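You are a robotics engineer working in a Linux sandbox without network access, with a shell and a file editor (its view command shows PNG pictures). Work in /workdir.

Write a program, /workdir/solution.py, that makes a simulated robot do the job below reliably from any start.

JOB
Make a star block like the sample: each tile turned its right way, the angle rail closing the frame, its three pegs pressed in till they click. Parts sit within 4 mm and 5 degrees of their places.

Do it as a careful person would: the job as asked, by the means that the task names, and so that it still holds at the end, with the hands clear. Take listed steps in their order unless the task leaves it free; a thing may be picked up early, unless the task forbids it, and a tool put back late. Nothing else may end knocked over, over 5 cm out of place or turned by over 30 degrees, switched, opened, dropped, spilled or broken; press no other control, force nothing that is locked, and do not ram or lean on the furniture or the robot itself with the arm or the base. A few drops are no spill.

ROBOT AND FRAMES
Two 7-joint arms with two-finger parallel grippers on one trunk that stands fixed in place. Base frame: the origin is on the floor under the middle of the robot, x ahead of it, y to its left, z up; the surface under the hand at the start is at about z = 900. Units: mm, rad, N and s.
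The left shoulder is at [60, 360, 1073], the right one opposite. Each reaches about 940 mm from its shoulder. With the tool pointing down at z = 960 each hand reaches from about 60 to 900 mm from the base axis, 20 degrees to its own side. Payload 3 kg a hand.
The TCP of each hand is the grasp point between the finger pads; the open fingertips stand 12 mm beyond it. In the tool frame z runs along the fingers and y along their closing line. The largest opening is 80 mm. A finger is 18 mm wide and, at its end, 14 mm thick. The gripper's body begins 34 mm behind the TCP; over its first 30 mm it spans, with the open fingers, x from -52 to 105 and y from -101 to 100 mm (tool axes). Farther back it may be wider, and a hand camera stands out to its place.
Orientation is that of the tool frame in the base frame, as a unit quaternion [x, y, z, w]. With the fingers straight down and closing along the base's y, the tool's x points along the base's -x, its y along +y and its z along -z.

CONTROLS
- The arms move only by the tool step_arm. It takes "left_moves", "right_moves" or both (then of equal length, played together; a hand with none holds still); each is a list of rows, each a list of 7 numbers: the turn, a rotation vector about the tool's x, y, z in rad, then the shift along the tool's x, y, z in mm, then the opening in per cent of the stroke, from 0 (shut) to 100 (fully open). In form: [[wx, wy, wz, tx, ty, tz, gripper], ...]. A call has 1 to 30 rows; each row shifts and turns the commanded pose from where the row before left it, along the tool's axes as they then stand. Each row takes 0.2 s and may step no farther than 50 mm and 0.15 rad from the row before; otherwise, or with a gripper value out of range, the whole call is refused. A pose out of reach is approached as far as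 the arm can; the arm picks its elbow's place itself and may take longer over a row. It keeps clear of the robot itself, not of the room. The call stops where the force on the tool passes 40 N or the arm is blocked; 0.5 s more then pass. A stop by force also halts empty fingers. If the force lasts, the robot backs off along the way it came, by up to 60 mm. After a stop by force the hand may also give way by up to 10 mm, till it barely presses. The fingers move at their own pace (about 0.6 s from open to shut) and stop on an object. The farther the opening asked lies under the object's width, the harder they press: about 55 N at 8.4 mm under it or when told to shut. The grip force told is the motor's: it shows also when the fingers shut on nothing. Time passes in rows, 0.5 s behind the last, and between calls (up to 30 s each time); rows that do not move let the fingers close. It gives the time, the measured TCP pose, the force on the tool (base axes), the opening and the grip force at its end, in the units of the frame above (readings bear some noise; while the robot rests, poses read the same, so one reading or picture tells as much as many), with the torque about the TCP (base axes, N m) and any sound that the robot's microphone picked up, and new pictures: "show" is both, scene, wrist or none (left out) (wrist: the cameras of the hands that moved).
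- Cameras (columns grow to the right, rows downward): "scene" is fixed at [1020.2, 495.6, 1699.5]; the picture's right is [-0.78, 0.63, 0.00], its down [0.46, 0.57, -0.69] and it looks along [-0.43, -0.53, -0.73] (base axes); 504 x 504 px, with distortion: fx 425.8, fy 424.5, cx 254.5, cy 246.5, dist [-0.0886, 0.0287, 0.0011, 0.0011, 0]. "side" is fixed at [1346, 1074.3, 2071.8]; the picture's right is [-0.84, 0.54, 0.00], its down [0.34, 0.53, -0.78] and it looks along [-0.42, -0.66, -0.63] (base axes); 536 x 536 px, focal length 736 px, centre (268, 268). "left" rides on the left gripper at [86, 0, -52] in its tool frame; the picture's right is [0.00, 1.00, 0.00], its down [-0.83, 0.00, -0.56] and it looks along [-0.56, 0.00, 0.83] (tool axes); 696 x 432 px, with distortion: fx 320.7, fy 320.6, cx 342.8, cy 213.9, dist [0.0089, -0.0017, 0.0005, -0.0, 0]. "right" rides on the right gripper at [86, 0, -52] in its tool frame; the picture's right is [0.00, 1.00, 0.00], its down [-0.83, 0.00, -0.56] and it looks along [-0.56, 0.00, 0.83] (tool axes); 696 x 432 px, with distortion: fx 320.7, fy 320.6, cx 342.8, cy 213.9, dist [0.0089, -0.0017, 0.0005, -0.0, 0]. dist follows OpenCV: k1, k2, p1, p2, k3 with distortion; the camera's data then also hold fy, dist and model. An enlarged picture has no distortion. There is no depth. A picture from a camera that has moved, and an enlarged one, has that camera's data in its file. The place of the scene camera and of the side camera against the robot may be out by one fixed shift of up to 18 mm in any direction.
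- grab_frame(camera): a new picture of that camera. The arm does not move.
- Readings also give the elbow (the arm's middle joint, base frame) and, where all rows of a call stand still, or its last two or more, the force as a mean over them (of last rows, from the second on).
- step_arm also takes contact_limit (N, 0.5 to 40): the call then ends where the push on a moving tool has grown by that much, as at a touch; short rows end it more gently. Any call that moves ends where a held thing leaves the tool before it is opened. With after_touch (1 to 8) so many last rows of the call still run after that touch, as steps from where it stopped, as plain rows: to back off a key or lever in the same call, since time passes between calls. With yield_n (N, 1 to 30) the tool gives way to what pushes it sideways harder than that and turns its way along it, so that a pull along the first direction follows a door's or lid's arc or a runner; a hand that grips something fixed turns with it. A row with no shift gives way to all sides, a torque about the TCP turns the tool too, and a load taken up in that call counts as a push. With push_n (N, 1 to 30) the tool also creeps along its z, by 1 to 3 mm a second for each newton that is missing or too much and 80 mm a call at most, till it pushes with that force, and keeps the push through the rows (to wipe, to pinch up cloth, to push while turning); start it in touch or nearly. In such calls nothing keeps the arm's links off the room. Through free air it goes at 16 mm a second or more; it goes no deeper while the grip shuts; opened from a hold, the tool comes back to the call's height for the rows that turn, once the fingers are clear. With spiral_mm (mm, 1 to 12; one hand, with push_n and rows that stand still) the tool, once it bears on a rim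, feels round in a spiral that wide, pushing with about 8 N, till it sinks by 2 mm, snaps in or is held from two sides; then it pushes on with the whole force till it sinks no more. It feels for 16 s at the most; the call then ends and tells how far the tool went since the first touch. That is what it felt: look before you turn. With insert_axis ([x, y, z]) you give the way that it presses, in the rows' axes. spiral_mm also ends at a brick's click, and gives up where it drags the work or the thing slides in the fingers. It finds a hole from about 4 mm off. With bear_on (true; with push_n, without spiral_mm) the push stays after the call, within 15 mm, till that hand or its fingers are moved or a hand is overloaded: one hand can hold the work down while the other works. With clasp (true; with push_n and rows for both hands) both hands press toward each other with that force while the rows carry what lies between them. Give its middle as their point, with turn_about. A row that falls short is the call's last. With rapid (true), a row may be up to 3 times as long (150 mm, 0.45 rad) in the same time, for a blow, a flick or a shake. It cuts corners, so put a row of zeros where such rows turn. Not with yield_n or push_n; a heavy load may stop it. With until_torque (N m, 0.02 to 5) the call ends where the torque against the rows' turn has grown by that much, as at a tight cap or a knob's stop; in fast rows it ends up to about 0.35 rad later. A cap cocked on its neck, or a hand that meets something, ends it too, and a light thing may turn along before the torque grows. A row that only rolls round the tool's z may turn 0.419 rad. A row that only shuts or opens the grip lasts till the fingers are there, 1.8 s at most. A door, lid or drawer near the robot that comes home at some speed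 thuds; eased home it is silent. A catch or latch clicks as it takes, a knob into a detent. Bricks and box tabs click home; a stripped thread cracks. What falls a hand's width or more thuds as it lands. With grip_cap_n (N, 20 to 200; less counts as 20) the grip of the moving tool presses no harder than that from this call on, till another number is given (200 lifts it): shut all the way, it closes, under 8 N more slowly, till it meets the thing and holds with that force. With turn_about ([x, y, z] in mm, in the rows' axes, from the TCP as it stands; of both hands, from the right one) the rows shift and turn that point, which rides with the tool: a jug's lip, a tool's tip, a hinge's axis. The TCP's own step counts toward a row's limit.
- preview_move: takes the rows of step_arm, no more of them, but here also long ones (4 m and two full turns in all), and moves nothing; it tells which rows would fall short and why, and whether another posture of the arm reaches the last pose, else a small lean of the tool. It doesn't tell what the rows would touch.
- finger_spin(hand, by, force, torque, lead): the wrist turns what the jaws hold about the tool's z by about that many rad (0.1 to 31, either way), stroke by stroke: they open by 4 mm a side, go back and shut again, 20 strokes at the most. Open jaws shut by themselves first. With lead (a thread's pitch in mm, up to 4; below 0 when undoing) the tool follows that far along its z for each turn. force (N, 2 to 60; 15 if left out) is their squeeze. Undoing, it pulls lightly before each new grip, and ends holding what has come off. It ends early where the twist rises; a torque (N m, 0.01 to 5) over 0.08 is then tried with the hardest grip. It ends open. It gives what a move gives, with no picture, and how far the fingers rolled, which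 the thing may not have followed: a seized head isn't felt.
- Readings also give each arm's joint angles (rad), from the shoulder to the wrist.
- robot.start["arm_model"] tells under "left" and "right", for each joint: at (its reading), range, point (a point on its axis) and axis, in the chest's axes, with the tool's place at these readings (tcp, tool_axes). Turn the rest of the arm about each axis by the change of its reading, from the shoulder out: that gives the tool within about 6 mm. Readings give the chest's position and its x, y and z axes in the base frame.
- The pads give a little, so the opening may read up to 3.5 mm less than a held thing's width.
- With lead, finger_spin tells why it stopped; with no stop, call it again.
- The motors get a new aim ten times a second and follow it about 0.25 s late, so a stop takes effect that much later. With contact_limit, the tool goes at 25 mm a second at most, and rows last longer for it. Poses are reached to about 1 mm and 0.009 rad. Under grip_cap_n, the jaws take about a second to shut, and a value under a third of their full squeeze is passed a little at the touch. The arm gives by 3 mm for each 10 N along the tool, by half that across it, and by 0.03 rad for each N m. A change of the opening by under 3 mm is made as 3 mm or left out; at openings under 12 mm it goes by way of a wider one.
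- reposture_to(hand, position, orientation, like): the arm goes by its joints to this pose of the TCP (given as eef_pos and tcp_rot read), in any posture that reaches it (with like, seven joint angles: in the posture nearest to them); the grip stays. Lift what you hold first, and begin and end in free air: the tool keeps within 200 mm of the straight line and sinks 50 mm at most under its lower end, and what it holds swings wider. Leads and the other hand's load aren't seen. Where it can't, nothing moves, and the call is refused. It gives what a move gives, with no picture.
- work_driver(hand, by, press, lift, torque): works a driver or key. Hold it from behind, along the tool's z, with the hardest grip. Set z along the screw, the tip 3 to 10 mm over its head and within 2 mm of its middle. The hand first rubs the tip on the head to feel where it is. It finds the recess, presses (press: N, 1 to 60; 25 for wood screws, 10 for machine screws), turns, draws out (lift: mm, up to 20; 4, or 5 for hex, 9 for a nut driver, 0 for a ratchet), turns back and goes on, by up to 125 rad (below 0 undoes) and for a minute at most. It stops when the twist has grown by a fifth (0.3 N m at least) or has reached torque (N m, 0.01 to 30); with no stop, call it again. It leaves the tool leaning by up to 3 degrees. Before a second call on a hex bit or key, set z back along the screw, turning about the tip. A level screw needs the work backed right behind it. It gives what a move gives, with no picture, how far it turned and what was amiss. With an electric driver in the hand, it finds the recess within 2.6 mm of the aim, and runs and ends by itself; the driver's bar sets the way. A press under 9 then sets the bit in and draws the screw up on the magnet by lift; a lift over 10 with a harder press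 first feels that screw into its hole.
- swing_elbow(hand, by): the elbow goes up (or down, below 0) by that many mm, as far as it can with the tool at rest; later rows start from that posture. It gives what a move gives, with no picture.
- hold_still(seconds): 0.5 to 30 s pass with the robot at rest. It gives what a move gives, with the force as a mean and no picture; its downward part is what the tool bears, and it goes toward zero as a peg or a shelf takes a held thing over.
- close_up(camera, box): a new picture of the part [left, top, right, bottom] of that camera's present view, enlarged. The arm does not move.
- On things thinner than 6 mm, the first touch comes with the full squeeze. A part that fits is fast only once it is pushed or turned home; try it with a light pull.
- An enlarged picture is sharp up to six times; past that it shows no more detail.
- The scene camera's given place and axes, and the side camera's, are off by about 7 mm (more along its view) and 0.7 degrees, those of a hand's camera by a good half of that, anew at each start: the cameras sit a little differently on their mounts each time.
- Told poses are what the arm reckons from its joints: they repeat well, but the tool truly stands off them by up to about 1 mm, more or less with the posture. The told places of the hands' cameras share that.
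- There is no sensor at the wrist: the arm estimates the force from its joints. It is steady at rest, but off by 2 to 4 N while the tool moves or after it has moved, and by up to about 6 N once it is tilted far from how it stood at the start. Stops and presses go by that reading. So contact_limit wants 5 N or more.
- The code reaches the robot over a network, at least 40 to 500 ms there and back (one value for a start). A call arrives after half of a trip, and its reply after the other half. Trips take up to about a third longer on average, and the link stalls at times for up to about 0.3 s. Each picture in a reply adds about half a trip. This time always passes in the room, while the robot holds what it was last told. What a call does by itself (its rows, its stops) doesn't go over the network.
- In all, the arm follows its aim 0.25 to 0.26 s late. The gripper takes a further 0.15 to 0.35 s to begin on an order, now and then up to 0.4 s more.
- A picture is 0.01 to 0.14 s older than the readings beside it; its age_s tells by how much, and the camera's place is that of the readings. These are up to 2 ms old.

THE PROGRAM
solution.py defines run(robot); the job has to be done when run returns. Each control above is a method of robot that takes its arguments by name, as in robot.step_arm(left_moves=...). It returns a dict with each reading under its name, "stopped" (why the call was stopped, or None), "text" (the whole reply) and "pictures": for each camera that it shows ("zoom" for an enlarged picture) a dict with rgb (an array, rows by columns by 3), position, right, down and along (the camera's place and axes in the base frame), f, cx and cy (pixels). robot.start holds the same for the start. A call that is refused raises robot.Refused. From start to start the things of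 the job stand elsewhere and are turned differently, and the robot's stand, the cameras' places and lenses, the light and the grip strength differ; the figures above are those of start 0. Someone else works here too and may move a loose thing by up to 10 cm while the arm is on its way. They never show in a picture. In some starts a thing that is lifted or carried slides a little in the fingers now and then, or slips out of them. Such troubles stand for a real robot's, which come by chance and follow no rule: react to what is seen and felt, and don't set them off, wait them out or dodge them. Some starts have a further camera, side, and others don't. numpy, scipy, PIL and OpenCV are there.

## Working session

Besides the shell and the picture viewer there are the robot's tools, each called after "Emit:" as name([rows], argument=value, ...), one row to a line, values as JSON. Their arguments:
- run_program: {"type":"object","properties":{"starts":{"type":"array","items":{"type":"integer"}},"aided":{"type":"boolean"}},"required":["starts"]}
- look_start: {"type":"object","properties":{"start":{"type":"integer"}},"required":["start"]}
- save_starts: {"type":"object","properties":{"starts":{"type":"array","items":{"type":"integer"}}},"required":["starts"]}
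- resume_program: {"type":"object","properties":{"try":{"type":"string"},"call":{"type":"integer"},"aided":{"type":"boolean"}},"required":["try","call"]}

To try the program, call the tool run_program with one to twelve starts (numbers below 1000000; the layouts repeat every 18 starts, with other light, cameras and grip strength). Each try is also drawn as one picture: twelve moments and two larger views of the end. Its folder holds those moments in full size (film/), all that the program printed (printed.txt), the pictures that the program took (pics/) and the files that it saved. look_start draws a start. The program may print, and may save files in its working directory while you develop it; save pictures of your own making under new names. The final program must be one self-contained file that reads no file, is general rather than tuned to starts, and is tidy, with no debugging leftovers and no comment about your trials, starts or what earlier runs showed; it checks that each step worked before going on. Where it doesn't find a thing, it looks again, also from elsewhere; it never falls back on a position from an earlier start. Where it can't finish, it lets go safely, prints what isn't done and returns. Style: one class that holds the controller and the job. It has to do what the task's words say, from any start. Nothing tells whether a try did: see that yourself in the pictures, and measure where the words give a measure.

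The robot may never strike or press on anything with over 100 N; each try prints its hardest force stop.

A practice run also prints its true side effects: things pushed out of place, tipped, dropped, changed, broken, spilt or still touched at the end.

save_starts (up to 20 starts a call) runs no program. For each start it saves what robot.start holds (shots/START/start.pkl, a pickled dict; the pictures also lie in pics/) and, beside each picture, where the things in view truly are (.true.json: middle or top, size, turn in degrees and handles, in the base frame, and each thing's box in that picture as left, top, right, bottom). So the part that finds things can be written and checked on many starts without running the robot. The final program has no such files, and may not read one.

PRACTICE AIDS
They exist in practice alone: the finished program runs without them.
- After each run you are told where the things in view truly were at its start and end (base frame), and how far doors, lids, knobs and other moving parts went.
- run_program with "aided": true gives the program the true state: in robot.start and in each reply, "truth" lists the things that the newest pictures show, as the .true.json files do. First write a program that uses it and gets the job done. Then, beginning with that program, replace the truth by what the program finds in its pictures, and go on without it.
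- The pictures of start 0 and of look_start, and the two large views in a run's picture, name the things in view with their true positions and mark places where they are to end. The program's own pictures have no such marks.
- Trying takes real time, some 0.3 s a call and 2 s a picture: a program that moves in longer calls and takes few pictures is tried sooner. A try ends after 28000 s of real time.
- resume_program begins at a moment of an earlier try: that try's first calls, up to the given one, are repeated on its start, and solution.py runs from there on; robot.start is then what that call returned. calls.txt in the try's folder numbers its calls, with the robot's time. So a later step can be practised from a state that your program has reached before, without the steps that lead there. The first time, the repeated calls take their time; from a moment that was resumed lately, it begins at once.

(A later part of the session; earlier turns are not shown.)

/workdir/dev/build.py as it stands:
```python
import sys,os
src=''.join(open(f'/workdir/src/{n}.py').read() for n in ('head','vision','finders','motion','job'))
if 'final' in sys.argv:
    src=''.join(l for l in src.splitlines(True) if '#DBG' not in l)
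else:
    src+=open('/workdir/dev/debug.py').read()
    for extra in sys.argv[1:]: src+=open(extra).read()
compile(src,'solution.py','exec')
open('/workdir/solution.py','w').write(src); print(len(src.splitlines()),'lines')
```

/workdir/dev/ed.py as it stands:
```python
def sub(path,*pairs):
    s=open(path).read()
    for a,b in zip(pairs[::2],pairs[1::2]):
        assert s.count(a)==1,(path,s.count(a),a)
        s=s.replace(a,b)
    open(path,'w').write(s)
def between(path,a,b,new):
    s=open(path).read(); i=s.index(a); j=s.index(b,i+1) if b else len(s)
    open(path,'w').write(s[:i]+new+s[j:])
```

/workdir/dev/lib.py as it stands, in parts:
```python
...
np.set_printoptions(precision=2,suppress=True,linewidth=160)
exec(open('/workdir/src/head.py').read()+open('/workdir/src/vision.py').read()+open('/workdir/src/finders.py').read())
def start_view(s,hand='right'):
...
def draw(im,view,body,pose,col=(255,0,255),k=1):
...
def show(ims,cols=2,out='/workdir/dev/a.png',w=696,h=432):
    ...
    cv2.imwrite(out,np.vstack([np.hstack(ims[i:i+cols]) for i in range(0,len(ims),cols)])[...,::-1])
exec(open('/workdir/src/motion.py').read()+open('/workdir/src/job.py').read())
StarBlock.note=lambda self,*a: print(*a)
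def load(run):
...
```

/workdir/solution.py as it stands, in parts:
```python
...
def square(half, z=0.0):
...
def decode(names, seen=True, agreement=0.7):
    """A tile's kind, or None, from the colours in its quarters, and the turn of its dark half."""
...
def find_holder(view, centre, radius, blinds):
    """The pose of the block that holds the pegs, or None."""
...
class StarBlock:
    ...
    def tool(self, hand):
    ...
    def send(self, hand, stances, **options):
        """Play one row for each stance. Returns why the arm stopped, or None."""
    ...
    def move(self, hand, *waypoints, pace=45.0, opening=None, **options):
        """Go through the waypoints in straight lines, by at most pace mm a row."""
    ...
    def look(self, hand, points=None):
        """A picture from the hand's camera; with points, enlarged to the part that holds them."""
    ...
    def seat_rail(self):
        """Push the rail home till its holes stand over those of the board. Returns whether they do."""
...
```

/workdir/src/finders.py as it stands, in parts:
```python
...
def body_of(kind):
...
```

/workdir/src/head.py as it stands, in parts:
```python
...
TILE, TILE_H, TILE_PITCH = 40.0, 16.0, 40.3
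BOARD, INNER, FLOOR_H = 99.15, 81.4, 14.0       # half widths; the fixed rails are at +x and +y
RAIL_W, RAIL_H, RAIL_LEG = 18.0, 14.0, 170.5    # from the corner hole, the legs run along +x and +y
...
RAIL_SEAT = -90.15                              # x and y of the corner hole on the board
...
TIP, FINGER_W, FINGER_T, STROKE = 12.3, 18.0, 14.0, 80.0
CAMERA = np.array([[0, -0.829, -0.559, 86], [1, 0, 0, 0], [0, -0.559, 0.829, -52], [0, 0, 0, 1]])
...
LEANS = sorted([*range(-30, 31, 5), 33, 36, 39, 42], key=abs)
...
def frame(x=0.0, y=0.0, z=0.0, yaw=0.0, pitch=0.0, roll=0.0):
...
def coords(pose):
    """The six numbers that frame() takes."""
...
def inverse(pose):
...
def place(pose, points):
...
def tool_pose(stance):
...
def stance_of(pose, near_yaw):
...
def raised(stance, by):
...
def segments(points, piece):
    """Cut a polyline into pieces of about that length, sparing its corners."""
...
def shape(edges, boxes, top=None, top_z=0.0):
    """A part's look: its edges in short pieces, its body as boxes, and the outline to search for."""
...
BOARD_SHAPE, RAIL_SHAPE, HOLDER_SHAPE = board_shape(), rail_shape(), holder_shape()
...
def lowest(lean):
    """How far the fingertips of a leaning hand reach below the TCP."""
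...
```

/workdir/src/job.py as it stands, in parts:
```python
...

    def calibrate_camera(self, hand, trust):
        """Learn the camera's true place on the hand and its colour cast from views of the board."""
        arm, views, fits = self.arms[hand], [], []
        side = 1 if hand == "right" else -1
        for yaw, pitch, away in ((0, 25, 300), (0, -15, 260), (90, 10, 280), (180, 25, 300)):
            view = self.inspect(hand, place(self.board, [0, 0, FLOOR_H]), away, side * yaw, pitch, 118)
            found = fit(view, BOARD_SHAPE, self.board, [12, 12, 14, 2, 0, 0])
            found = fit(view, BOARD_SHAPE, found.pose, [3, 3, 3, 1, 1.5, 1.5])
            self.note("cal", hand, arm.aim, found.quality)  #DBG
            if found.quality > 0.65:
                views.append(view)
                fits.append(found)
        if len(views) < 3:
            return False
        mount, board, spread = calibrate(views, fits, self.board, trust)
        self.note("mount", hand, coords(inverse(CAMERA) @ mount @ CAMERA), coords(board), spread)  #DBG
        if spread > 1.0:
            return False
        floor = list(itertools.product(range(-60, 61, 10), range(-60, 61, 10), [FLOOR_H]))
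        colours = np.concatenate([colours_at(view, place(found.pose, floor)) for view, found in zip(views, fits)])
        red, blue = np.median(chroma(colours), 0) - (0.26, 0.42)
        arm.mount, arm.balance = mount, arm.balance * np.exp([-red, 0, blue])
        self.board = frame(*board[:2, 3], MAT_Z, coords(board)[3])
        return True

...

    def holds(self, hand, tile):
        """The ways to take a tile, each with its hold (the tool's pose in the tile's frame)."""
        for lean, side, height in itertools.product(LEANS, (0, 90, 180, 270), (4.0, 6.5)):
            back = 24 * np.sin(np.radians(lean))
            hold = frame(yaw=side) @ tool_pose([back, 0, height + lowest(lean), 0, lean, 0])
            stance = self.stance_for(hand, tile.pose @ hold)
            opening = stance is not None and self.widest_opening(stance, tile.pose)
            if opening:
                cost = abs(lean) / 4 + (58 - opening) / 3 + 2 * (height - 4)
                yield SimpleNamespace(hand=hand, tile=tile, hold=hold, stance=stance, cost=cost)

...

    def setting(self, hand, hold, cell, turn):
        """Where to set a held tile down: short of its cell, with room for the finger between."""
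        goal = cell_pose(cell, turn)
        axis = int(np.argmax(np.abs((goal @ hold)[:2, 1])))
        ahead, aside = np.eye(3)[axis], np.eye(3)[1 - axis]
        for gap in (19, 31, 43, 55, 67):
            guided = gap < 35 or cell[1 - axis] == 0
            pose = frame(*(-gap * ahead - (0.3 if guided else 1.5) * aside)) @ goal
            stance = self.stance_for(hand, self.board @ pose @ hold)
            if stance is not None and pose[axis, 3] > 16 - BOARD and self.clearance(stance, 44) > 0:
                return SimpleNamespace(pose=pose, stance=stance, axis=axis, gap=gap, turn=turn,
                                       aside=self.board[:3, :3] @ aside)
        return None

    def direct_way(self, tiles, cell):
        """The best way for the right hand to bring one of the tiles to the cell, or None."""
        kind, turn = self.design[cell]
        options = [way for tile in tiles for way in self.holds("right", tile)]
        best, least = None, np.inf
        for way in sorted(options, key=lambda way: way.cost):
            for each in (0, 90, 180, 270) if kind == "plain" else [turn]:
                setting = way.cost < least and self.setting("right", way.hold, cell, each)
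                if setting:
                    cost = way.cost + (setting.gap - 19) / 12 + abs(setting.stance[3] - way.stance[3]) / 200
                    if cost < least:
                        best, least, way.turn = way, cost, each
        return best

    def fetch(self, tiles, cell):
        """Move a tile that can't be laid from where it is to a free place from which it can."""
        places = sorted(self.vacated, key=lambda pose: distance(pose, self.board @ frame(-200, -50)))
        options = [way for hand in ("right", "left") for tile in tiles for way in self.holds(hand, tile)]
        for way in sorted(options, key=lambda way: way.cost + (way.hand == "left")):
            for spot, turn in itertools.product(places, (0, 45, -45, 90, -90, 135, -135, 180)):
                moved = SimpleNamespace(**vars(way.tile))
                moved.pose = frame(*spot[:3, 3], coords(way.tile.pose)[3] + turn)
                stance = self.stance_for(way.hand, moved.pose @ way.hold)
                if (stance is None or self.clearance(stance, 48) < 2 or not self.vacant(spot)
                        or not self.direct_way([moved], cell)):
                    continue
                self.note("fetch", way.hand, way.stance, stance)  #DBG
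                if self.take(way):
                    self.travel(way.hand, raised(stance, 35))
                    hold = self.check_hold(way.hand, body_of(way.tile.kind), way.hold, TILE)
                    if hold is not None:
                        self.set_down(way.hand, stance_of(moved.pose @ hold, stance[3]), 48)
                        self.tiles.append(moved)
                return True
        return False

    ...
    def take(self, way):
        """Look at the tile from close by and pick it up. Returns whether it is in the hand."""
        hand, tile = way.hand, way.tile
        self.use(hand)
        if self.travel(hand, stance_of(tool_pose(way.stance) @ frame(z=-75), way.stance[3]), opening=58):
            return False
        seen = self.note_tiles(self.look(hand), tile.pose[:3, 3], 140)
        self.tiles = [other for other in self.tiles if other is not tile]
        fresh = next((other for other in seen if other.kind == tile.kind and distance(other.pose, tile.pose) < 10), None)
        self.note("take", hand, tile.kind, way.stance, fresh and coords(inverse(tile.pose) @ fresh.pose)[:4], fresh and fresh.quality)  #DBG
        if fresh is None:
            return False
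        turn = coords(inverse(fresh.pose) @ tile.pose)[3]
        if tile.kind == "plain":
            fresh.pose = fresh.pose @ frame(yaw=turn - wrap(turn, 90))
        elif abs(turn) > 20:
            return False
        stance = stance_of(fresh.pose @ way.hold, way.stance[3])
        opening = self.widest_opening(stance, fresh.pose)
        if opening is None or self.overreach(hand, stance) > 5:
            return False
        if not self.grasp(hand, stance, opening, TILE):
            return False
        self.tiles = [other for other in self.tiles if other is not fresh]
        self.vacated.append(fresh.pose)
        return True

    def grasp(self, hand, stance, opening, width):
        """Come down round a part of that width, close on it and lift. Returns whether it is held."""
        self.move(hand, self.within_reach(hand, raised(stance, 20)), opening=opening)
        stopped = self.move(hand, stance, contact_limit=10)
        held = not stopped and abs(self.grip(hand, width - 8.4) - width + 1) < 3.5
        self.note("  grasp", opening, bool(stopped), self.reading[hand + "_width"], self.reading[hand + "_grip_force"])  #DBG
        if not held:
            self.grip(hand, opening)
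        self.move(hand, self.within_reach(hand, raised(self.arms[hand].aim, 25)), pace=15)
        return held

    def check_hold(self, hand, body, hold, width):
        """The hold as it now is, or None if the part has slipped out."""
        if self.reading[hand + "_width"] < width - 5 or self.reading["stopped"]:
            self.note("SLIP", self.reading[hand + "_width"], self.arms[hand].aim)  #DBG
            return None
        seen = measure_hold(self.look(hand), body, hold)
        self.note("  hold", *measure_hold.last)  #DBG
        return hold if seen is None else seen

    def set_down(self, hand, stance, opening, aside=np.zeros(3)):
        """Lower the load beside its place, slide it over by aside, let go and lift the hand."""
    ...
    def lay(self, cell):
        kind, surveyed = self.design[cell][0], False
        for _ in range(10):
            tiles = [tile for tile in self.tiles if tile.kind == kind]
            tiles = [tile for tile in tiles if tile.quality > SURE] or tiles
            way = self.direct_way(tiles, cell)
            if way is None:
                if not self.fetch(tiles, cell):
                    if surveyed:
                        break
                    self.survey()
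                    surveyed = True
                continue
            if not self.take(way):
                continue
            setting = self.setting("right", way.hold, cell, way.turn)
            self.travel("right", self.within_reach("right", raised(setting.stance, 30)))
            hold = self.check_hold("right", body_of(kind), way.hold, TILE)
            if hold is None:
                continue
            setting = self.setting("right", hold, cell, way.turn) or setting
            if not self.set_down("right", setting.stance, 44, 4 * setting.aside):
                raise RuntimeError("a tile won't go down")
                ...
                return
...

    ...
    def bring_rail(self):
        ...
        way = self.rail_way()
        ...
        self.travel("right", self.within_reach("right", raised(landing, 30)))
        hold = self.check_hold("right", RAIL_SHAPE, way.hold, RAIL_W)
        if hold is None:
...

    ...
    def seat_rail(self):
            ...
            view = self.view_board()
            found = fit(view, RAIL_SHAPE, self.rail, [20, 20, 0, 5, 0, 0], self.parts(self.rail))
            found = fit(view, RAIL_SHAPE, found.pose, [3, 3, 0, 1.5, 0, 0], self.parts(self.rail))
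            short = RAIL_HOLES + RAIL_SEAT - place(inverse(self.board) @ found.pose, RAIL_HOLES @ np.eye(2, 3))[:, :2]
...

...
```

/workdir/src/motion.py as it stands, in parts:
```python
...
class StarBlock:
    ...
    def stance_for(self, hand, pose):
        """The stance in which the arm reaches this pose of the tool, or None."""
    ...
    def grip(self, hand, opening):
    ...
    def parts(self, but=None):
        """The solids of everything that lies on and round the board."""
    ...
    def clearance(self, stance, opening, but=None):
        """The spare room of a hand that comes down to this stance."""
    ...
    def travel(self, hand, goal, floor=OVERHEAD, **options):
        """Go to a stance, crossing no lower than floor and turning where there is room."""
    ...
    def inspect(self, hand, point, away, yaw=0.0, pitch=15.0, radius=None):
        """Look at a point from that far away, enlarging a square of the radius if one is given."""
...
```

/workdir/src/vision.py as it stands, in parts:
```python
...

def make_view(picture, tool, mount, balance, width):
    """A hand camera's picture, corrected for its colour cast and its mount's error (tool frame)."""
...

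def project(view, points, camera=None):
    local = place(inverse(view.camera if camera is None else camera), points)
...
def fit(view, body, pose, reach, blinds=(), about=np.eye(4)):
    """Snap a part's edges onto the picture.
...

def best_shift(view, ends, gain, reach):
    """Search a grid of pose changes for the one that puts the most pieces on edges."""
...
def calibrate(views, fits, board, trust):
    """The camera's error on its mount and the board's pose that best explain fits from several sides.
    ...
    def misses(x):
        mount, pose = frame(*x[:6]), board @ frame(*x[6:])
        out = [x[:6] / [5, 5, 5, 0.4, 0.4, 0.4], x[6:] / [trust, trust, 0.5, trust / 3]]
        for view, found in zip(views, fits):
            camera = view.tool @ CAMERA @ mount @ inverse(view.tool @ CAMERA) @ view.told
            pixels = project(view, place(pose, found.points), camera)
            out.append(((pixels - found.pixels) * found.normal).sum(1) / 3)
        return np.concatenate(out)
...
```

View /workdir/dev/a.png

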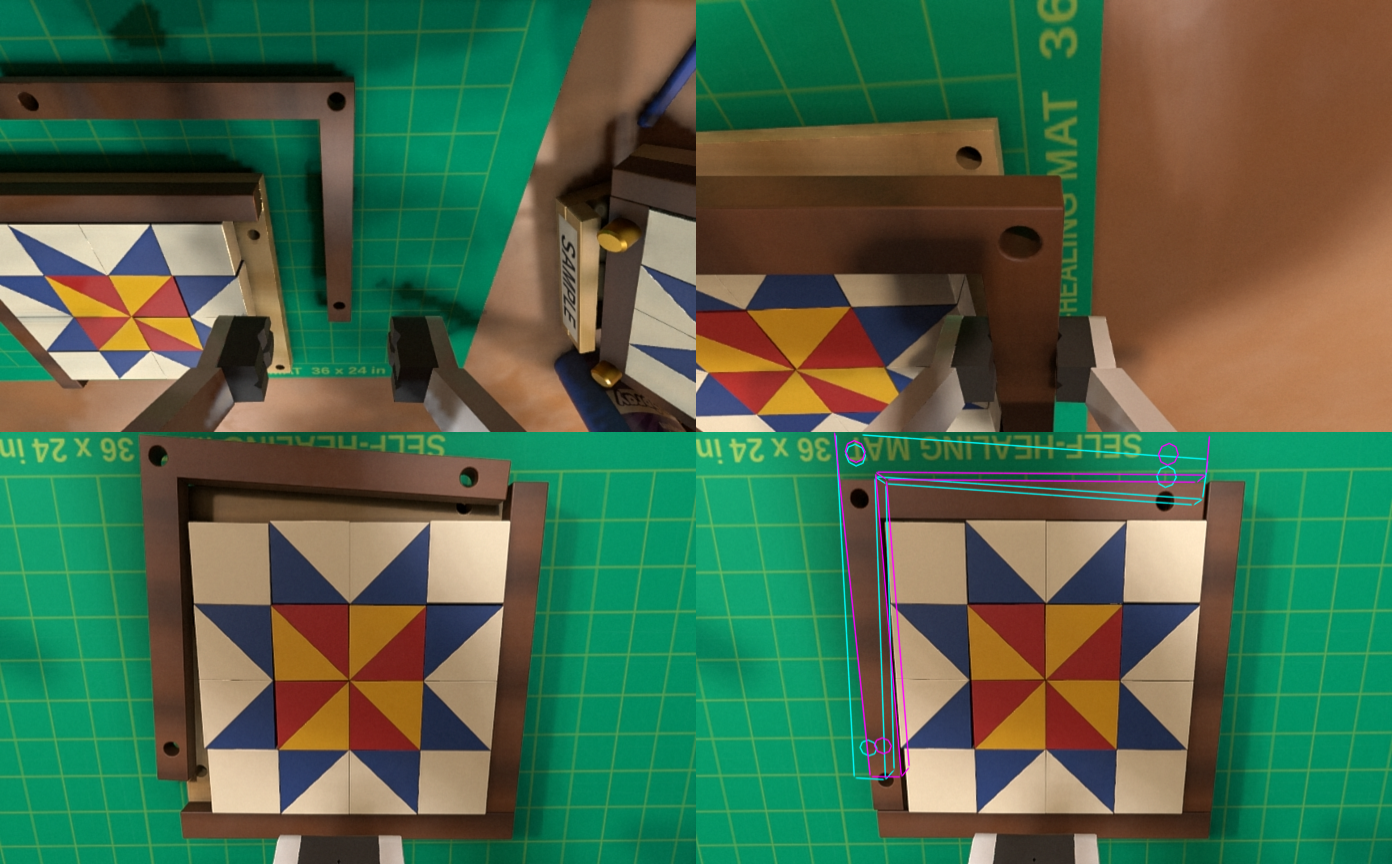

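```bash
cd /workdir
cat > dev/e1.py <<'EOF'
exec(open('/workdir/dev/ed.py').read())
sub('src/vision.py','''def best_shift(''','''def best_fit(view, body, guesses, reach, blinds=()):
    """The best of the fits from several guesses."""
    return max((fit(view, body, guess, reach, blinds) for guess in guesses), key=lambda found: found.quality)


def best_shift(''')
sub('src/vision.py','''def make_view(picture, tool, mount, balance, width):''','''def make_view(picture, tool, mount, balance, width):''')
between('src/job.py','''    def calibrate_camera(''','''        floor = list(''','''    def calibrate_camera(self, hand, trust):
        """Learn the camera's true place on the hand and its colour cast from views of the board."""
        arm, side = self.arms[hand], 1 if hand == "right" else -1
        views = [self.inspect(hand, place(self.board, [0, 0, FLOOR_H]), away, side * yaw, pitch, 118)
                 for yaw, pitch, away in ((0, 25, 300), (0, -15, 260), (90, 10, 280), (180, 25, 300))]
        guesses = [self.board @ frame(x, y, z) for x, y, z in itertools.product((-6, 6), repeat=3)]
        fits = [best_fit(view, BOARD_SHAPE, guesses, [8, 8, 8, 2, 0, 0]) for view in views]
        for _ in range(2):
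            fits = [fit(view, BOARD_SHAPE, found.pose, [3, 3, 3, 1, 1.5, 1.5]) for view, found in zip(views, fits)]
            self.note("cal", hand, [100 * found.quality for found in fits])  #DBG
            good = [(view, found) for view, found in zip(views, fits) if found.quality > 0.75]
            if len(good) < 2:
                return False
            mount, board, spread = calibrate(*zip(*good), self.board, trust)
            fits = [SimpleNamespace(pose=view.camera @ inverse(camera_pose(view, mount)) @ board) for view in views]
        self.note("mount", hand, coords(inverse(CAMERA) @ mount @ CAMERA), coords(board), spread)  #DBG
        if len(good) < 3 or spread > 0.6:
            return False
''')
sub('src/job.py','''for view, found in zip(views, fits)])
        red''','''for view, found in good])
        red''')
sub('src/vision.py','''            camera = view.tool @ CAMERA @ mount @ inverse(view.tool @ CAMERA) @ view.told
            pixels = project(view, place(pose, found.points), camera)
''','''            pixels = project(view, place(pose, found.points), camera_pose(view, mount))
''','''        mount, pose = frame(*x[:6]), board @ frame(*x[6:])
''','''        mount, pose = CAMERA @ frame(*x[:6]) @ inverse(CAMERA), board @ frame(*x[6:])
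''','''def project(view,''','''def camera_pose(view, mount):
    """Where the view's camera would be with this error of its mount."""
    return view.tool @ mount @ inverse(view.tool) @ view.told


def project(view,''')
# diagonal holds, shut grip
between('src/job.py','''    def holds(self''','''    def setting(''','''    def holds(self, hand, tile, sides=(0, 90, 180, 270)):
        """The ways to take a tile, each with its hold (the tool's pose in the tile's frame)."""
        for lean, side, height in itertools.product(LEANS, sides, (4.0, 6.5)):
            width, back = (TILE, 24) if side % 90 == 0 else (TILE * np.sqrt(2), TIP)
            hold = frame(yaw=side) @ tool_pose([back * np.sin(np.radians(lean)), 0, height + lowest(lean), 0, lean, 0])
            stance = self.stance_for(hand, tile.pose @ hold)
            opening = stance is not None and self.widest_opening(stance, tile.pose, width)
            if opening:
                cost = abs(lean) / 4 + (width + 18 - opening) / 3 + 2 * (height - 4) + (width - TILE) / 2
                yield SimpleNamespace(hand=hand, tile=tile, hold=hold, stance=stance, width=width, cost=cost)

    def widest_opening(self, stance, pose, width):
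        """The widest opening with which the hand has room round the part at this pose, or None."""
        openings = [width + spare for spare in (18, 12, 8, 5)]
        return next((opening for opening in openings if self.clearance(stance, opening, pose) > 0.5), None)

''')
sub('src/job.py','''for way in self.holds(hand, tile)]
        for way in sorted(options, key=lambda way: way.cost + (way.hand''','''
                   for way in self.holds(hand, tile, range(0, 360, 45))]
        for way in sorted(options, key=lambda way: way.cost + (way.hand''',
"for tile in tiles \n","for tile in tiles\n",
"self.clearance(stance, 48) < 2","self.clearance(stance, way.width + 8) < 2",
'''                    self.travel(way.hand, raised(stance, 35))
                    hold = self.check_hold(way.hand, body_of(way.tile.kind), way.hold, TILE)
                    if hold is not None:
                        self.set_down(way.hand, stance_of(moved.pose @ hold, stance[3]), 48)
                        self.tiles.append(moved)
''','''                    self.travel(way.hand, raised(stance, 35))
                    if self.loaded(way.hand) and self.set_down(way.hand, stance, way.width + 8):
                        self.tiles.append(moved)
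''',
"opening = self.widest_opening(stance, fresh.pose)","opening = self.widest_opening(stance, fresh.pose, way.width)",
"if not self.grasp(hand, stance, opening, TILE):","if not self.grasp(hand, stance, opening, TILE, way.width):",
'''    def grasp(self, hand, stance, opening, width):
        """Come down round a part of that width, close on it and lift. Returns whether it is held."""''',
'''    def grasp(self, hand, stance, opening, *widths):
        """Come down round a part of about such widths, close on it and lift. Returns whether it is held."""''',
"held = not stopped and abs(self.grip(hand, width - 8.4) - width + 1) < 3.5","held = not stopped and min(widths) - 4.5 < self.grip(hand, 0) < max(widths) + 2.5",
'''    def check_hold(self, hand, body, hold, width):
        """The hold as it now is, or None if the part has slipped out."""
        if self.reading[hand + "_width"] < width - 5 or self.reading["stopped"]:
''','''    def loaded(self, hand):
        """Whether the shut fingers have something between them."""
        if self.reading["stopped"]:
            self.grip(hand, 0)
        return self.reading[hand + "_width"] > 4

    def check_hold(self, hand, body, hold):
        """The hold as it now is, or None if the part has slipped out."""
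        if not self.loaded(hand):
''',
'body_of(kind), way.hold, TILE)','body_of(kind), way.hold)','RAIL_SHAPE, way.hold, RAIL_W)','RAIL_SHAPE, way.hold)',
'''            found = fit(view, RAIL_SHAPE, self.rail, [20, 20, 0, 5, 0, 0], self.parts(self.rail))
''','''            last, home = coords(inverse(self.board) @ self.rail), np.array([RAIL_SEAT, RAIL_SEAT, FLOOR_H, 0, 0, 0])
            guesses = [self.board @ frame(*last + (home - last) * share) for share in (1, 0.66, 0.33, 0)]
            found = best_fit(view, RAIL_SHAPE, guesses, [6, 6, 0, 3, 0, 0], self.parts(self.rail))
''')
EOF
python3 dev/e1.py && python3 dev/build.py && cat > dev/t16.py <<'EOF'
exec(open('/workdir/dev/lib.py').read())
import itertools
for run in ('011_start12','011_start0','011_start1','011_start5'):
    g=load(run)
    for hand,ks,trust in (('right',[1,2,3,4],20.),('left',[7,8,9,10],0.7)):
        vs=iter([g(k)[0] for k in ks]); j=g(ks[0])[1]; j.inspect=lambda *a: next(vs)
        t=time.time(); print(run,j.calibrate_camera(hand,trust),time.time()-t)
EOF
python3 dev/t16.py; ls runs; grep -n "take.*None" runs/011*/log.txt | head
```

```text
1319 lines
cal right [np.float64(100.0), np.float64(88.62275449101796), np.float64(98.20359281437125), np.float64(100.0)]
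cal right [np.float64(100.0), np.float64(88.62275449101796), np.float64(98.20359281437125), np.float64(100.0)]
mount right [-1.11  1.52  0.4  -0.22  0.07 -0.38] [ 715.1  -274.84  903.02    0.06    0.      0.  ] 0.27265021504873965
011_start12 True 1.610461711883545
cal left [np.float64(75.75757575757575), np.float64(84.76821192052981), np.float64(85.33333333333334), np.float64(100.0)]
cal left [np.float64(75.75757575757575), np.float64(84.76821192052981), np.float64(86.0), np.float64(100.0)]
mount left [-2.6   0.53  0.6   0.02 -0.26  0.06] [ 715.72 -274.54  903.11   -0.52    0.      0.  ] 0.3562046485283652
011_start12 True 1.6171982288360596
cal right [np.float64(97.0059880239521), np.float64(94.61077844311377), np.float64(99.33333333333333), np.float64(100.0)]
cal right [np.float64(97.0059880239521), np.float64(94.61077844311377), np.float64(98.02631578947368), np.float64(100.0)]
mount right [ 3.67  1.26  4.66  0.23  0.13 -0.  ] [ 765.21 -175.9   902.76   -0.1     0.      0.  ] 0.37922157020032
011_start0 True 1.6557650566101074
cal left [np.float64(88.02395209580838), np.float64(84.4311377245509), np.float64(86.0), np.float64(100.0)]
cal left [np.float64(88.02395209580838), np.float64(86.22754491017965), np.float64(86.0), np.float64(100.0)]
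mount left [ 0.76  0.2  -7.13 -0.07 -0.21 -0.27] [ 764.44 -174.28  902.64   -0.03    0.      0.  ] 0.36468284214342556
011_start0 True 1.516038417816162
cal right [np.float64(100.0), np.float64(90.41916167664671), np.float64(100.0), np.float64(100.0)]
cal right [np.float64(100.0), np.float64(91.01796407185628), np.float64(100.0), np.float64(100.0)]
mount right [ 4.74  0.69  2.32  0.09 -0.18  0.06] [ 665.67 -124.14  903.22   -0.41    0.      0.  ] 0.30411606667713487
011_start1 True 1.5248489379882812
cal left [np.float64(100.0), np.float64(83.23353293413174), np.float64(98.68421052631578), np.float64(100.0)]
cal left [np.float64(100.0), np.float64(77.84431137724552), np.float64(98.68421052631578), np.float64(100.0)]
mount left [-1.61  0.26 -5.64  0.25  0.07  0.05] [ 665.27 -124.67  903.     -0.33    0.      0.  ] 0.2732679515891159
011_start1 True 1.60347318649292
cal right [np.float64(100.0), np.float64(92.81437125748504), np.float64(92.81437125748504), np.float64(100.0)]
cal right [np.float64(100.0), np.float64(95.20958083832335), np.float64(92.81437125748504), np.float64(100.0)]
mount right [-0.54 -1.18  0.79  0.19  0.28 -0.33] [764.91 -74.71 903.36   0.38   0.     0.  ] 0.3188616721744201
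011_start5 True 1.5559041500091553
cal left [np.float64(91.33333333333333), np.float64(85.62874251497006), np.float64(99.3421052631579), np.float64(100.0)]
cal left [np.float64(91.33333333333333), np.float64(85.62874251497006), np.float64(99.3421052631579), np.float64(100.0)]
mount left [-1.61  2.64  0.5  -0.11  0.13  0.09] [765.51 -75.76 903.32   0.27   0.     0.  ] 0.334723579571808
011_start5 True 1.7713780403137207
002_start1
003_start2
004_start2
005_start2
006_start0
006_start3
006_start5
007_start1
007_start12
007_start13
007_start14
007_start17
007_start26
007_start29
007_start43
008_start0
008_start1
009_start0
009_start1
009_start5
010_start1
011_start0
011_start1
011_start12
011_start5
runs/011_start12/log.txt:28:  132 p21 c64 take right plain [530.4 -69.7 916.3 176.2 0.0 0.0] None None
runs/011_start12/log.txt:29:  136 p22 c66 take right plain [697.4 -494.4 919.3 174.3 0.0 0.0] None None
```

```bash
cd /workdir && cat > dev/res.py <<'EOF'
# python3 dev/res.py RUN PIC body.py  -> solution.py that restores the job state at that picture and runs body(job); prints call number
import sys, pickle, base64, zlib, subprocess, glob
run,k,body=sys.argv[1],int(sys.argv[2]),sys.argv[3]
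out=[]
with open(f'/workdir/runs/{run}/views.pk','rb') as f:
    while True:
        try: out.append(pickle.load(f))
        except EOFError: break
st,nc=out[k][5],out[k][6]
st.pop('npic',None)
base=st.pop('base',0)
blob=base64.b64encode(zlib.compress(pickle.dumps(st))).decode()
open('/workdir/dev/_res.py','w').write(f'''
def _run(robot):
    import pickle, base64, zlib
    job = StarBlock.__new__(StarBlock)
    job.__dict__.update(_DEFAULTS())
    job.__dict__.update(pickle.loads(zlib.decompress(base64.b64decode("{blob}"))))
    job.robot, job.reading = robot, robot.start
    robot.ncall = {nc}
    body(job)
def _DEFAULTS(): return {{}}
'''+open(body).read())
subprocess.run(['python3','/workdir/dev/build.py','/workdir/dev/_res.py'])
print('resume',run,'call',nc)
EOF
cat > dev/b1.py <<'EOF'
def body(j):
    print(j.seat_rail(), coords(inverse(j.board)@j.rail), coords(j.holder))
    head=place(j.holder,[0,0,30])
    pegs=sorted([place(j.holder,[0,k*50,39]) for k in (-1,0,1)],key=lambda p:p[1])
    p=pegs[0]
    st=np.r_[p[:2],939,0,0,0]
    j.travel('right',raised(st,70),opening=36)
    v=j.look('right'); j.holder=find_holder(v,p,150,[]); print(coords(j.holder))
    p=sorted([place(j.holder,[0,k*50,39]) for k in (-1,0,1)],key=lambda p:p[1])[0]
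    j.look('right',p+square(25,-8))
    st=np.r_[p[:2],939,0,0,0]
    print(j.grasp('right',st,36,15))
    j.move('right',raised(st,45))
    j.look('right',place(j.tool('right'),square(24,18)))
    hole=place(j.rail,[151.4,0,14])
    st=np.r_[hole[:2],931+16+24+8,0,0,0]
    j.travel('right',st,floor=985)
    j.look('right',place(j.tool('right'),square(30,28)))
    print(hole, coords(j.tool('right')))
    r=j.move('right',raised(st,-8-12),contact_limit=6); print(r, coords(j.tool('right')), j.reading['right_ft_force'])
    j.look('right',place(j.tool('right'),square(30,20)))
    r=j.move('right',raised(st,-8-26),contact_limit=6); print(r, coords(j.tool('right')), j.reading['right_ft_force'])
    j.look('right',place(j.tool('right'),square(30,15)))
    r=j.send('right',[j.arms['right'].aim]*8,push_n=30); print(j.reading['text'][500:])
    j.look('right',place(j.tool('right'),square(30,15)))
    j.grip('right',36); j.move('right',raised(j.arms['right'].aim,40))
    j.look('right',hole+square(25,8))
EOF
python3 dev/res.py 011_start1 71 dev/b1.py
```

```text
1356 lines
resume 011_start1 call 364
```

Emit:
resume_program(try="011_start1", call=364)

```text
start 1: the program ran to its end; ended at 732 s after 39 calls; force stops 0; side effects: none; picture: runs/012_start1/film.png
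truly, at the start (base frame, mm): tile board middle [665.0, -125.0, 917.0], turned -90.0 degrees; plain tile middle [465.0, -372.0, 908.0], turned -88.0 degrees; triangle tile middle [459.0, -56.0, 908.0], turned 96.0 degrees; triangle tile middle [794.0, 55.0, 911.0], turned 4.0 degrees; plain tile middle [482.0, 70.0, 908.0], turned 174.0 degrees; triangle tile middle [794.0, -346.0, 911.0], turned -90.0 degrees; triangle tile middle [646.0, 55.0, 911.0], turned 2.0 degrees; triangle tile middle [720.0, 55.0, 911.0], turned 91.0 degrees; triangle tile middle [486.0, 12.0, 908.0], turned -90.0 degrees; triangle tile middle [466.0, -127.0, 908.0], turned 0.0 degrees; triangle tile middle [572.0, -346.0, 911.0], turned -178.0 degrees; triangle tile middle [471.0, -305.0, 908.0], turned -83.0 degrees; triangle tile middle [468.0, 195.0, 908.0], turned -165.0 degrees; plain tile middle [646.0, -346.0, 911.0], turned 175.0 degrees; triangle tile middle [457.0, -195.0, 908.0], turned 172.0 degrees; triangle tile middle [720.0, -346.0, 911.0], turned -180.0 degrees
truly, at the end (base frame, mm): tile board middle [667.0, -123.0, 917.0], turned -90.0 degrees; plain tile middle [729.0, -182.0, 925.0], turned -90.0 degrees; triangle tile middle [728.0, -101.0, 925.0], turned 90.0 degrees; triangle tile middle [607.0, -142.0, 925.0], turned -90.0 degrees; plain tile middle [606.0, -62.0, 925.0], turned -180.0 degrees; triangle tile middle [648.0, -183.0, 925.0], turned 90.0 degrees; triangle tile middle [648.0, -102.0, 925.0], turned 0.0 degrees; triangle tile middle [648.0, -143.0, 925.0], turned 91.0 degrees; triangle tile middle [688.0, -62.0, 925.0], turned -90.0 degrees; triangle tile middle [689.0, -182.0, 925.0], turned 0.0 degrees; triangle tile middle [688.0, -142.0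, 925.0], turned -180.0 degrees; triangle tile middle [688.0, -102.0, 925.0], turned -90.0 degrees; triangle tile middle [647.0, -62.0, 925.0], turned -180.0 degrees; plain tile middle [608.0, -183.0, 925.0], turned -90.0 degrees; triangle tile middle [728.0, -142.0, 925.0], turned -180.0 degrees; triangle tile middle [607.0, -102.0, 925.0], turned 0.0 degrees
True [-8.98113984e+01 -8.96188340e+01  1.40000000e+01  3.48888915e-02
  0.00000000e+00  0.00000000e+00] [473.84936418 311.01929196 900.           1.0694995    0.
   0.        ]
[4.72415348e+02 3.10465607e+02 9.00000000e+02 8.79508430e-01
 0.00000000e+00 0.00000000e+00]
True
[ 727.1955062  -213.55899822  931.        ] [ 728.3        -212.9         980.2         180.            0.
 -179.88540848]
None [ 728.2        -213.6         959.7         180.            0.
 -179.88540848] [1.5, 0.0, -0.9]
stopped in row 1 (right hand): the force on the tool changed by as much as was asked; the commanded pose now lies on the row's line, as far along as the tool got [ 728.5        -213.4         956.5        -180.            0.
 -179.77081719] [0.9, -2.4, -3.4]
ht_ft_torque: [0.12, 0.23, 0.22]
right_width: 13.7
right_grip_force: 52.1
right_joint angles: [0.908, 0.75, -0.88, 1.604, 0.642, 1.091, -0.145]
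right_elbow: [266.0, -199.1, 1268.1]
right joints allow a turn about the tool's z of: [2.443, -3.84]
chest position: [-0.7, 0.1, 1073.0]
chest axes: [[1.0, 0.0, 0.0009], [0.0, 1.0, -0.0001], [-0.0009, 0.0001, 1.0]]
heard: snap
cpu 1
```

```bash
cd /workdir && cat runs/012_start1/log.txt; tail -8 runs/012_start1/joints.txt; ls runs/012_start1/pics | tail -9; python3 dev/sheet.py 3 520 $(ls runs/012_start1/pics/*.png | tail -9)
```

```text
  675 p0 c365 board 0.57 [0.5 -0.2 0.1]
  675 p0 c365   rail seat 0.89 [0.1 0.8 -0.5 0.8 0.1 1.4]
  680 p0 c368   push [617.1 -236.0 924.3 -0.4 0.0 0.0] False [0.4 -2.2 0.1 0.2 -0.2 -0.0] [0.4 -4.2 2.7]
  684 p1 c371 board 0.98 [-0.7 0.5 -0.1]
  684 p1 c371   rail seat 0.86 [-0.9 -0.5 -1.1 -0.5 -0.9 -0.4]
  690 p1 c374   push [719.2 -236.3 924.3 -0.5 0.0 0.0] False [0.5 -0.5 0.6 0.1 0.0 -0.0] [0.6 -2.5 1.1]
  693 p2 c377 board 0.91 [0.6 -0.1 -0.0]
  693 p2 c377   rail seat 0.94 [-0.0 -0.6 1.4 -0.6 -0.0 -2.0]
  700 p2 c380   push [553.9 -67.6 924.3 89.5 0.0 0.0] False [-1.1 0.6 0.1 -0.2 -0.0 0.2] [-5.7 -1.3 3.3]
  706 p3 c383 board 1.00 [0.9 0.3 -0.2]
  706 p3 c383   rail seat 0.82 [-0.3 -0.5 -0.2 -0.5 -0.3 -0.6]
  714 p5 c389   grasp 36 False 13.70 52.40
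  725 p8 c397 STOP right stopped in row 1 (right hand): the force on the tool changed by as muc [727.2 -213.6 945.0 0.0 0.0 0.0] [1.3 0.2 11.5 0.0 0.0 0.2]
      c399 SOUND ['heard: snap']
  728 p9 c399 STOP right  [728.5 -213.4 956.5 0.0 0.0 0.2] [0.3 -0.1 -11.2 -0.0 -0.3 -0.6]
  732 p10 c402 STOP right  [729.1 -213.3 985.3 -0.0 -0.3 -0.4] [-1.2 0.5 -16.3 0.0 0.2 0.6]
r 390 [473.4 260.8 964.2 -0.1 0.1 -0.1] [1.477, 0.894, -0.78, 1.225, 0.618, 1.258, 0.709]
r 391 [473.4 260.6 984.0 -0.1 0.1 -0.1] [1.473, 0.873, -0.784, 1.203, 0.6, 1.293, 0.717]
r 393 [728.3 -212.9 980.2 0.0 0.0 0.1] [0.937, 0.721, -0.93, 1.574, 0.614, 1.162, -0.126]
r 395 [728.2 -213.6 959.7 0.0 0.0 0.1] [0.927, 0.742, -0.909, 1.592, 0.628, 1.126, -0.136]
r 397 [728.5 -213.4 956.5 0.0 0.0 0.2] [0.923, 0.744, -0.902, 1.593, 0.628, 1.119, -0.134]
r 399 [728.8 -213.5 945.3 -0.0 -0.3 -0.3] [0.908, 0.75, -0.88, 1.604, 0.642, 1.091, -0.145]
r 401 [730.1 -212.7 945.3 -0.0 -0.3 -0.5] [0.904, 0.749, -0.874, 1.6, 0.639, 1.091, -0.141]
r 402 [727.9 -212.8 969.0 0.0 -0.1 0.2] [0.92, 0.716, -0.895, 1.59, 0.599, 1.129, -0.119]
444_zoom.png
446_zoom.json
446_zoom.png
448_zoom.json
448_zoom.png
450_zoom.json
450_zoom.png
453_zoom.json
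453_zoom.png
```

View /workdir/dev/a.png

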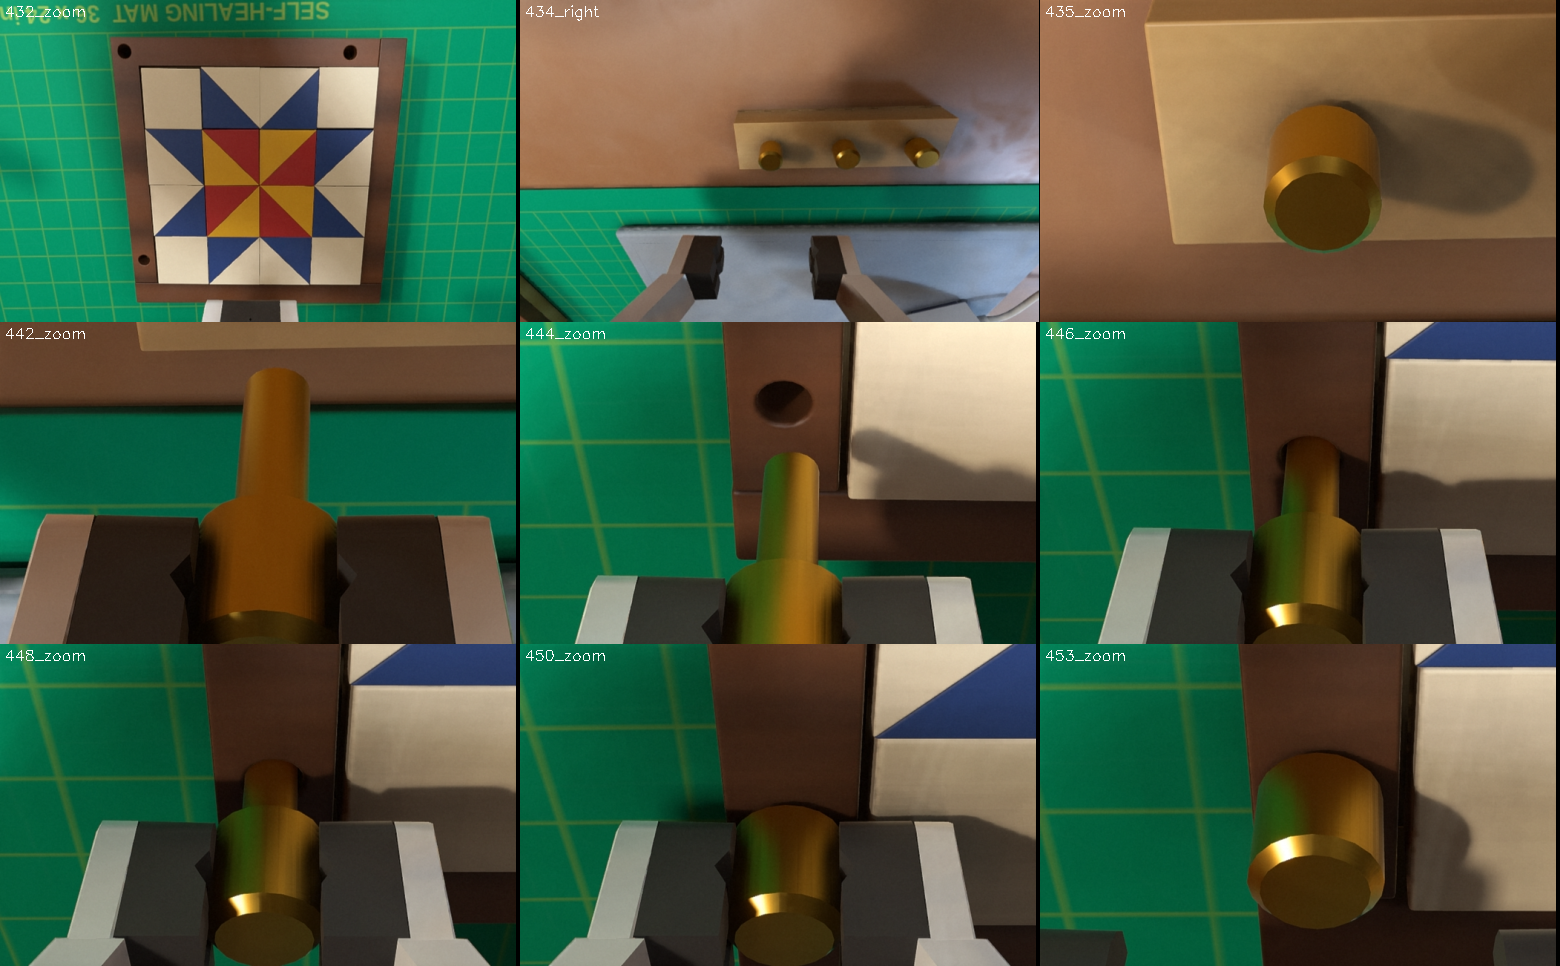

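```bash
cd /workdir
cat > dev/t17.py <<'EOF'
exec(open('/workdir/dev/lib.py').read())
g=load('012_start1')
def ring(r,z,n=24):
    t=np.linspace(0,2*np.pi,n+1); p=np.c_[r*np.cos(t),r*np.sin(t),np.full(n+1,z)]; return np.stack([p[:-1],p[1:]],1)
def peg(eye,R=7.,H=14.,r=3.6,L=22.,c=1.5):
    a=np.arctan2(eye[1],eye[0]); T=frame(yaw=np.degrees(a)); d=np.hypot(*eye[:2])
    e=[ring(R-c,0),ring(R,-c)]
    for rad,z0,z1 in ((R,-c,-H),(r,-H,-H-L)):
        rr=ring(rad,z1); e.append(rr[rr.mean(1)[:,0]>rad*rad/d])
        x=rad*rad/d; y=np.sqrt(rad*rad-x*x)
        e+=[segments([(x,s*y,z0),(x,s*y,z1)],3) for s in (1,-1)]
    e=place(T,np.concatenate(e)); k=R*0.7
    return shape([e],[[(-k,-k,-H),(k,k,0)]])
ims=[]
for k,guess in ((10,frame(728,-213,945)),(9,None),(6,None),(7,None),(5,frame(473.2,260.5,939))):
    v,j=g(k)
    if guess is None: guess=frame(*v.tool[:3,3])
    v.fingers=[]
    res=[]
    for R,H in itertools.product((6.75,7,7.25,7.5),(13,14,15,16)):
        b=peg(place(inverse(guess),v.eye),R,H)
        f=fit(v,b,guess,[2,2,2,0,0,0]); f=fit(v,b,f.pose,[.5,.5,.5,0,0,0]); res.append((f.count,R,H,f.pose))
    res.sort(key=lambda r:-r[0])
    print(k,[(c,R,H,(p[:3,3]-guess[:3,3]).round(1).tolist()) for c,R,H,p in res[:4]])
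    c,R,H,p=res[0]
    if k in (6,7):
        rs=sorted([(fit(v,peg(place(inverse(guess),v.eye),R,H,r,L),p,[.2,.2,.2,0,0,0]).count,r,L) for r in (3.25,3.5,3.75,4) for L in (18,19,20,21,22,23,24,25,26)],reverse=True); print(rs[:5]); r,L=rs[0][1:]
    else: r,L=3.6,22
    im=v.image.clip(0,255).astype(np.uint8).copy(); draw(im,v,peg(place(inverse(guess),v.eye),R,H,r,L),p); ims.append(im)
show(ims[:1]+ims[2:])
EOF
python3 dev/t17.py
```

```text
10 [(47, 7.5, 14, [-0.0, 0.2, 1.9]), (41, 6.75, 14, [-0.4, 0.0, 1.6]), (41, 7.5, 13, [0.3, 0.2, 1.7]), (40, 6.75, 15, [-0.2, 0.0, 1.4])]
9 [(47, 7.5, 14, [-0.9, 0.7, 1.4]), (44, 7.5, 13, [-0.1, 0.6, 1.0]), (44, 7.5, 16, [-0.5, 0.7, 1.2]), (43, 6.75, 13, [-1.2, 0.8, 1.2])]
6 [(36, 7.25, 13, [1.0, 1.0, -1.3]), (36, 7.5, 13, [1.0, 1.0, -1.1]), (33, 6.75, 13, [-1.0, 1.1, 1.1]), (32, 6.75, 16, [-1.8, 1.1, 1.5])]
[(41, 3.75, 18), (40, 3.75, 20), (40, 3.25, 20), (39, 3.75, 22), (38, 3.75, 21)]
7 [(28, 7.25, 15, [1.8, 0.5, -0.1]), (28, 7.25, 16, [1.8, 0.5, 0.9]), (28, 7.5, 13, [0.6, 0.6, -0.9]), (28, 7.5, 16, [0.7, 0.6, 2.1])]
[(29, 3.75, 20), (28, 3.75, 22), (27, 4, 20), (26, 3.25, 21), (25, 4, 22)]
5 [(65, 7.5, 14, [0.0, 2.8, 1.5]), (56, 7.5, 13, [0.0, 2.8, 1.5]), (55, 7.5, 16, [0.0, 2.8, 1.5]), (54, 7.5, 15, [0.0, 2.8, 1.5])]
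```

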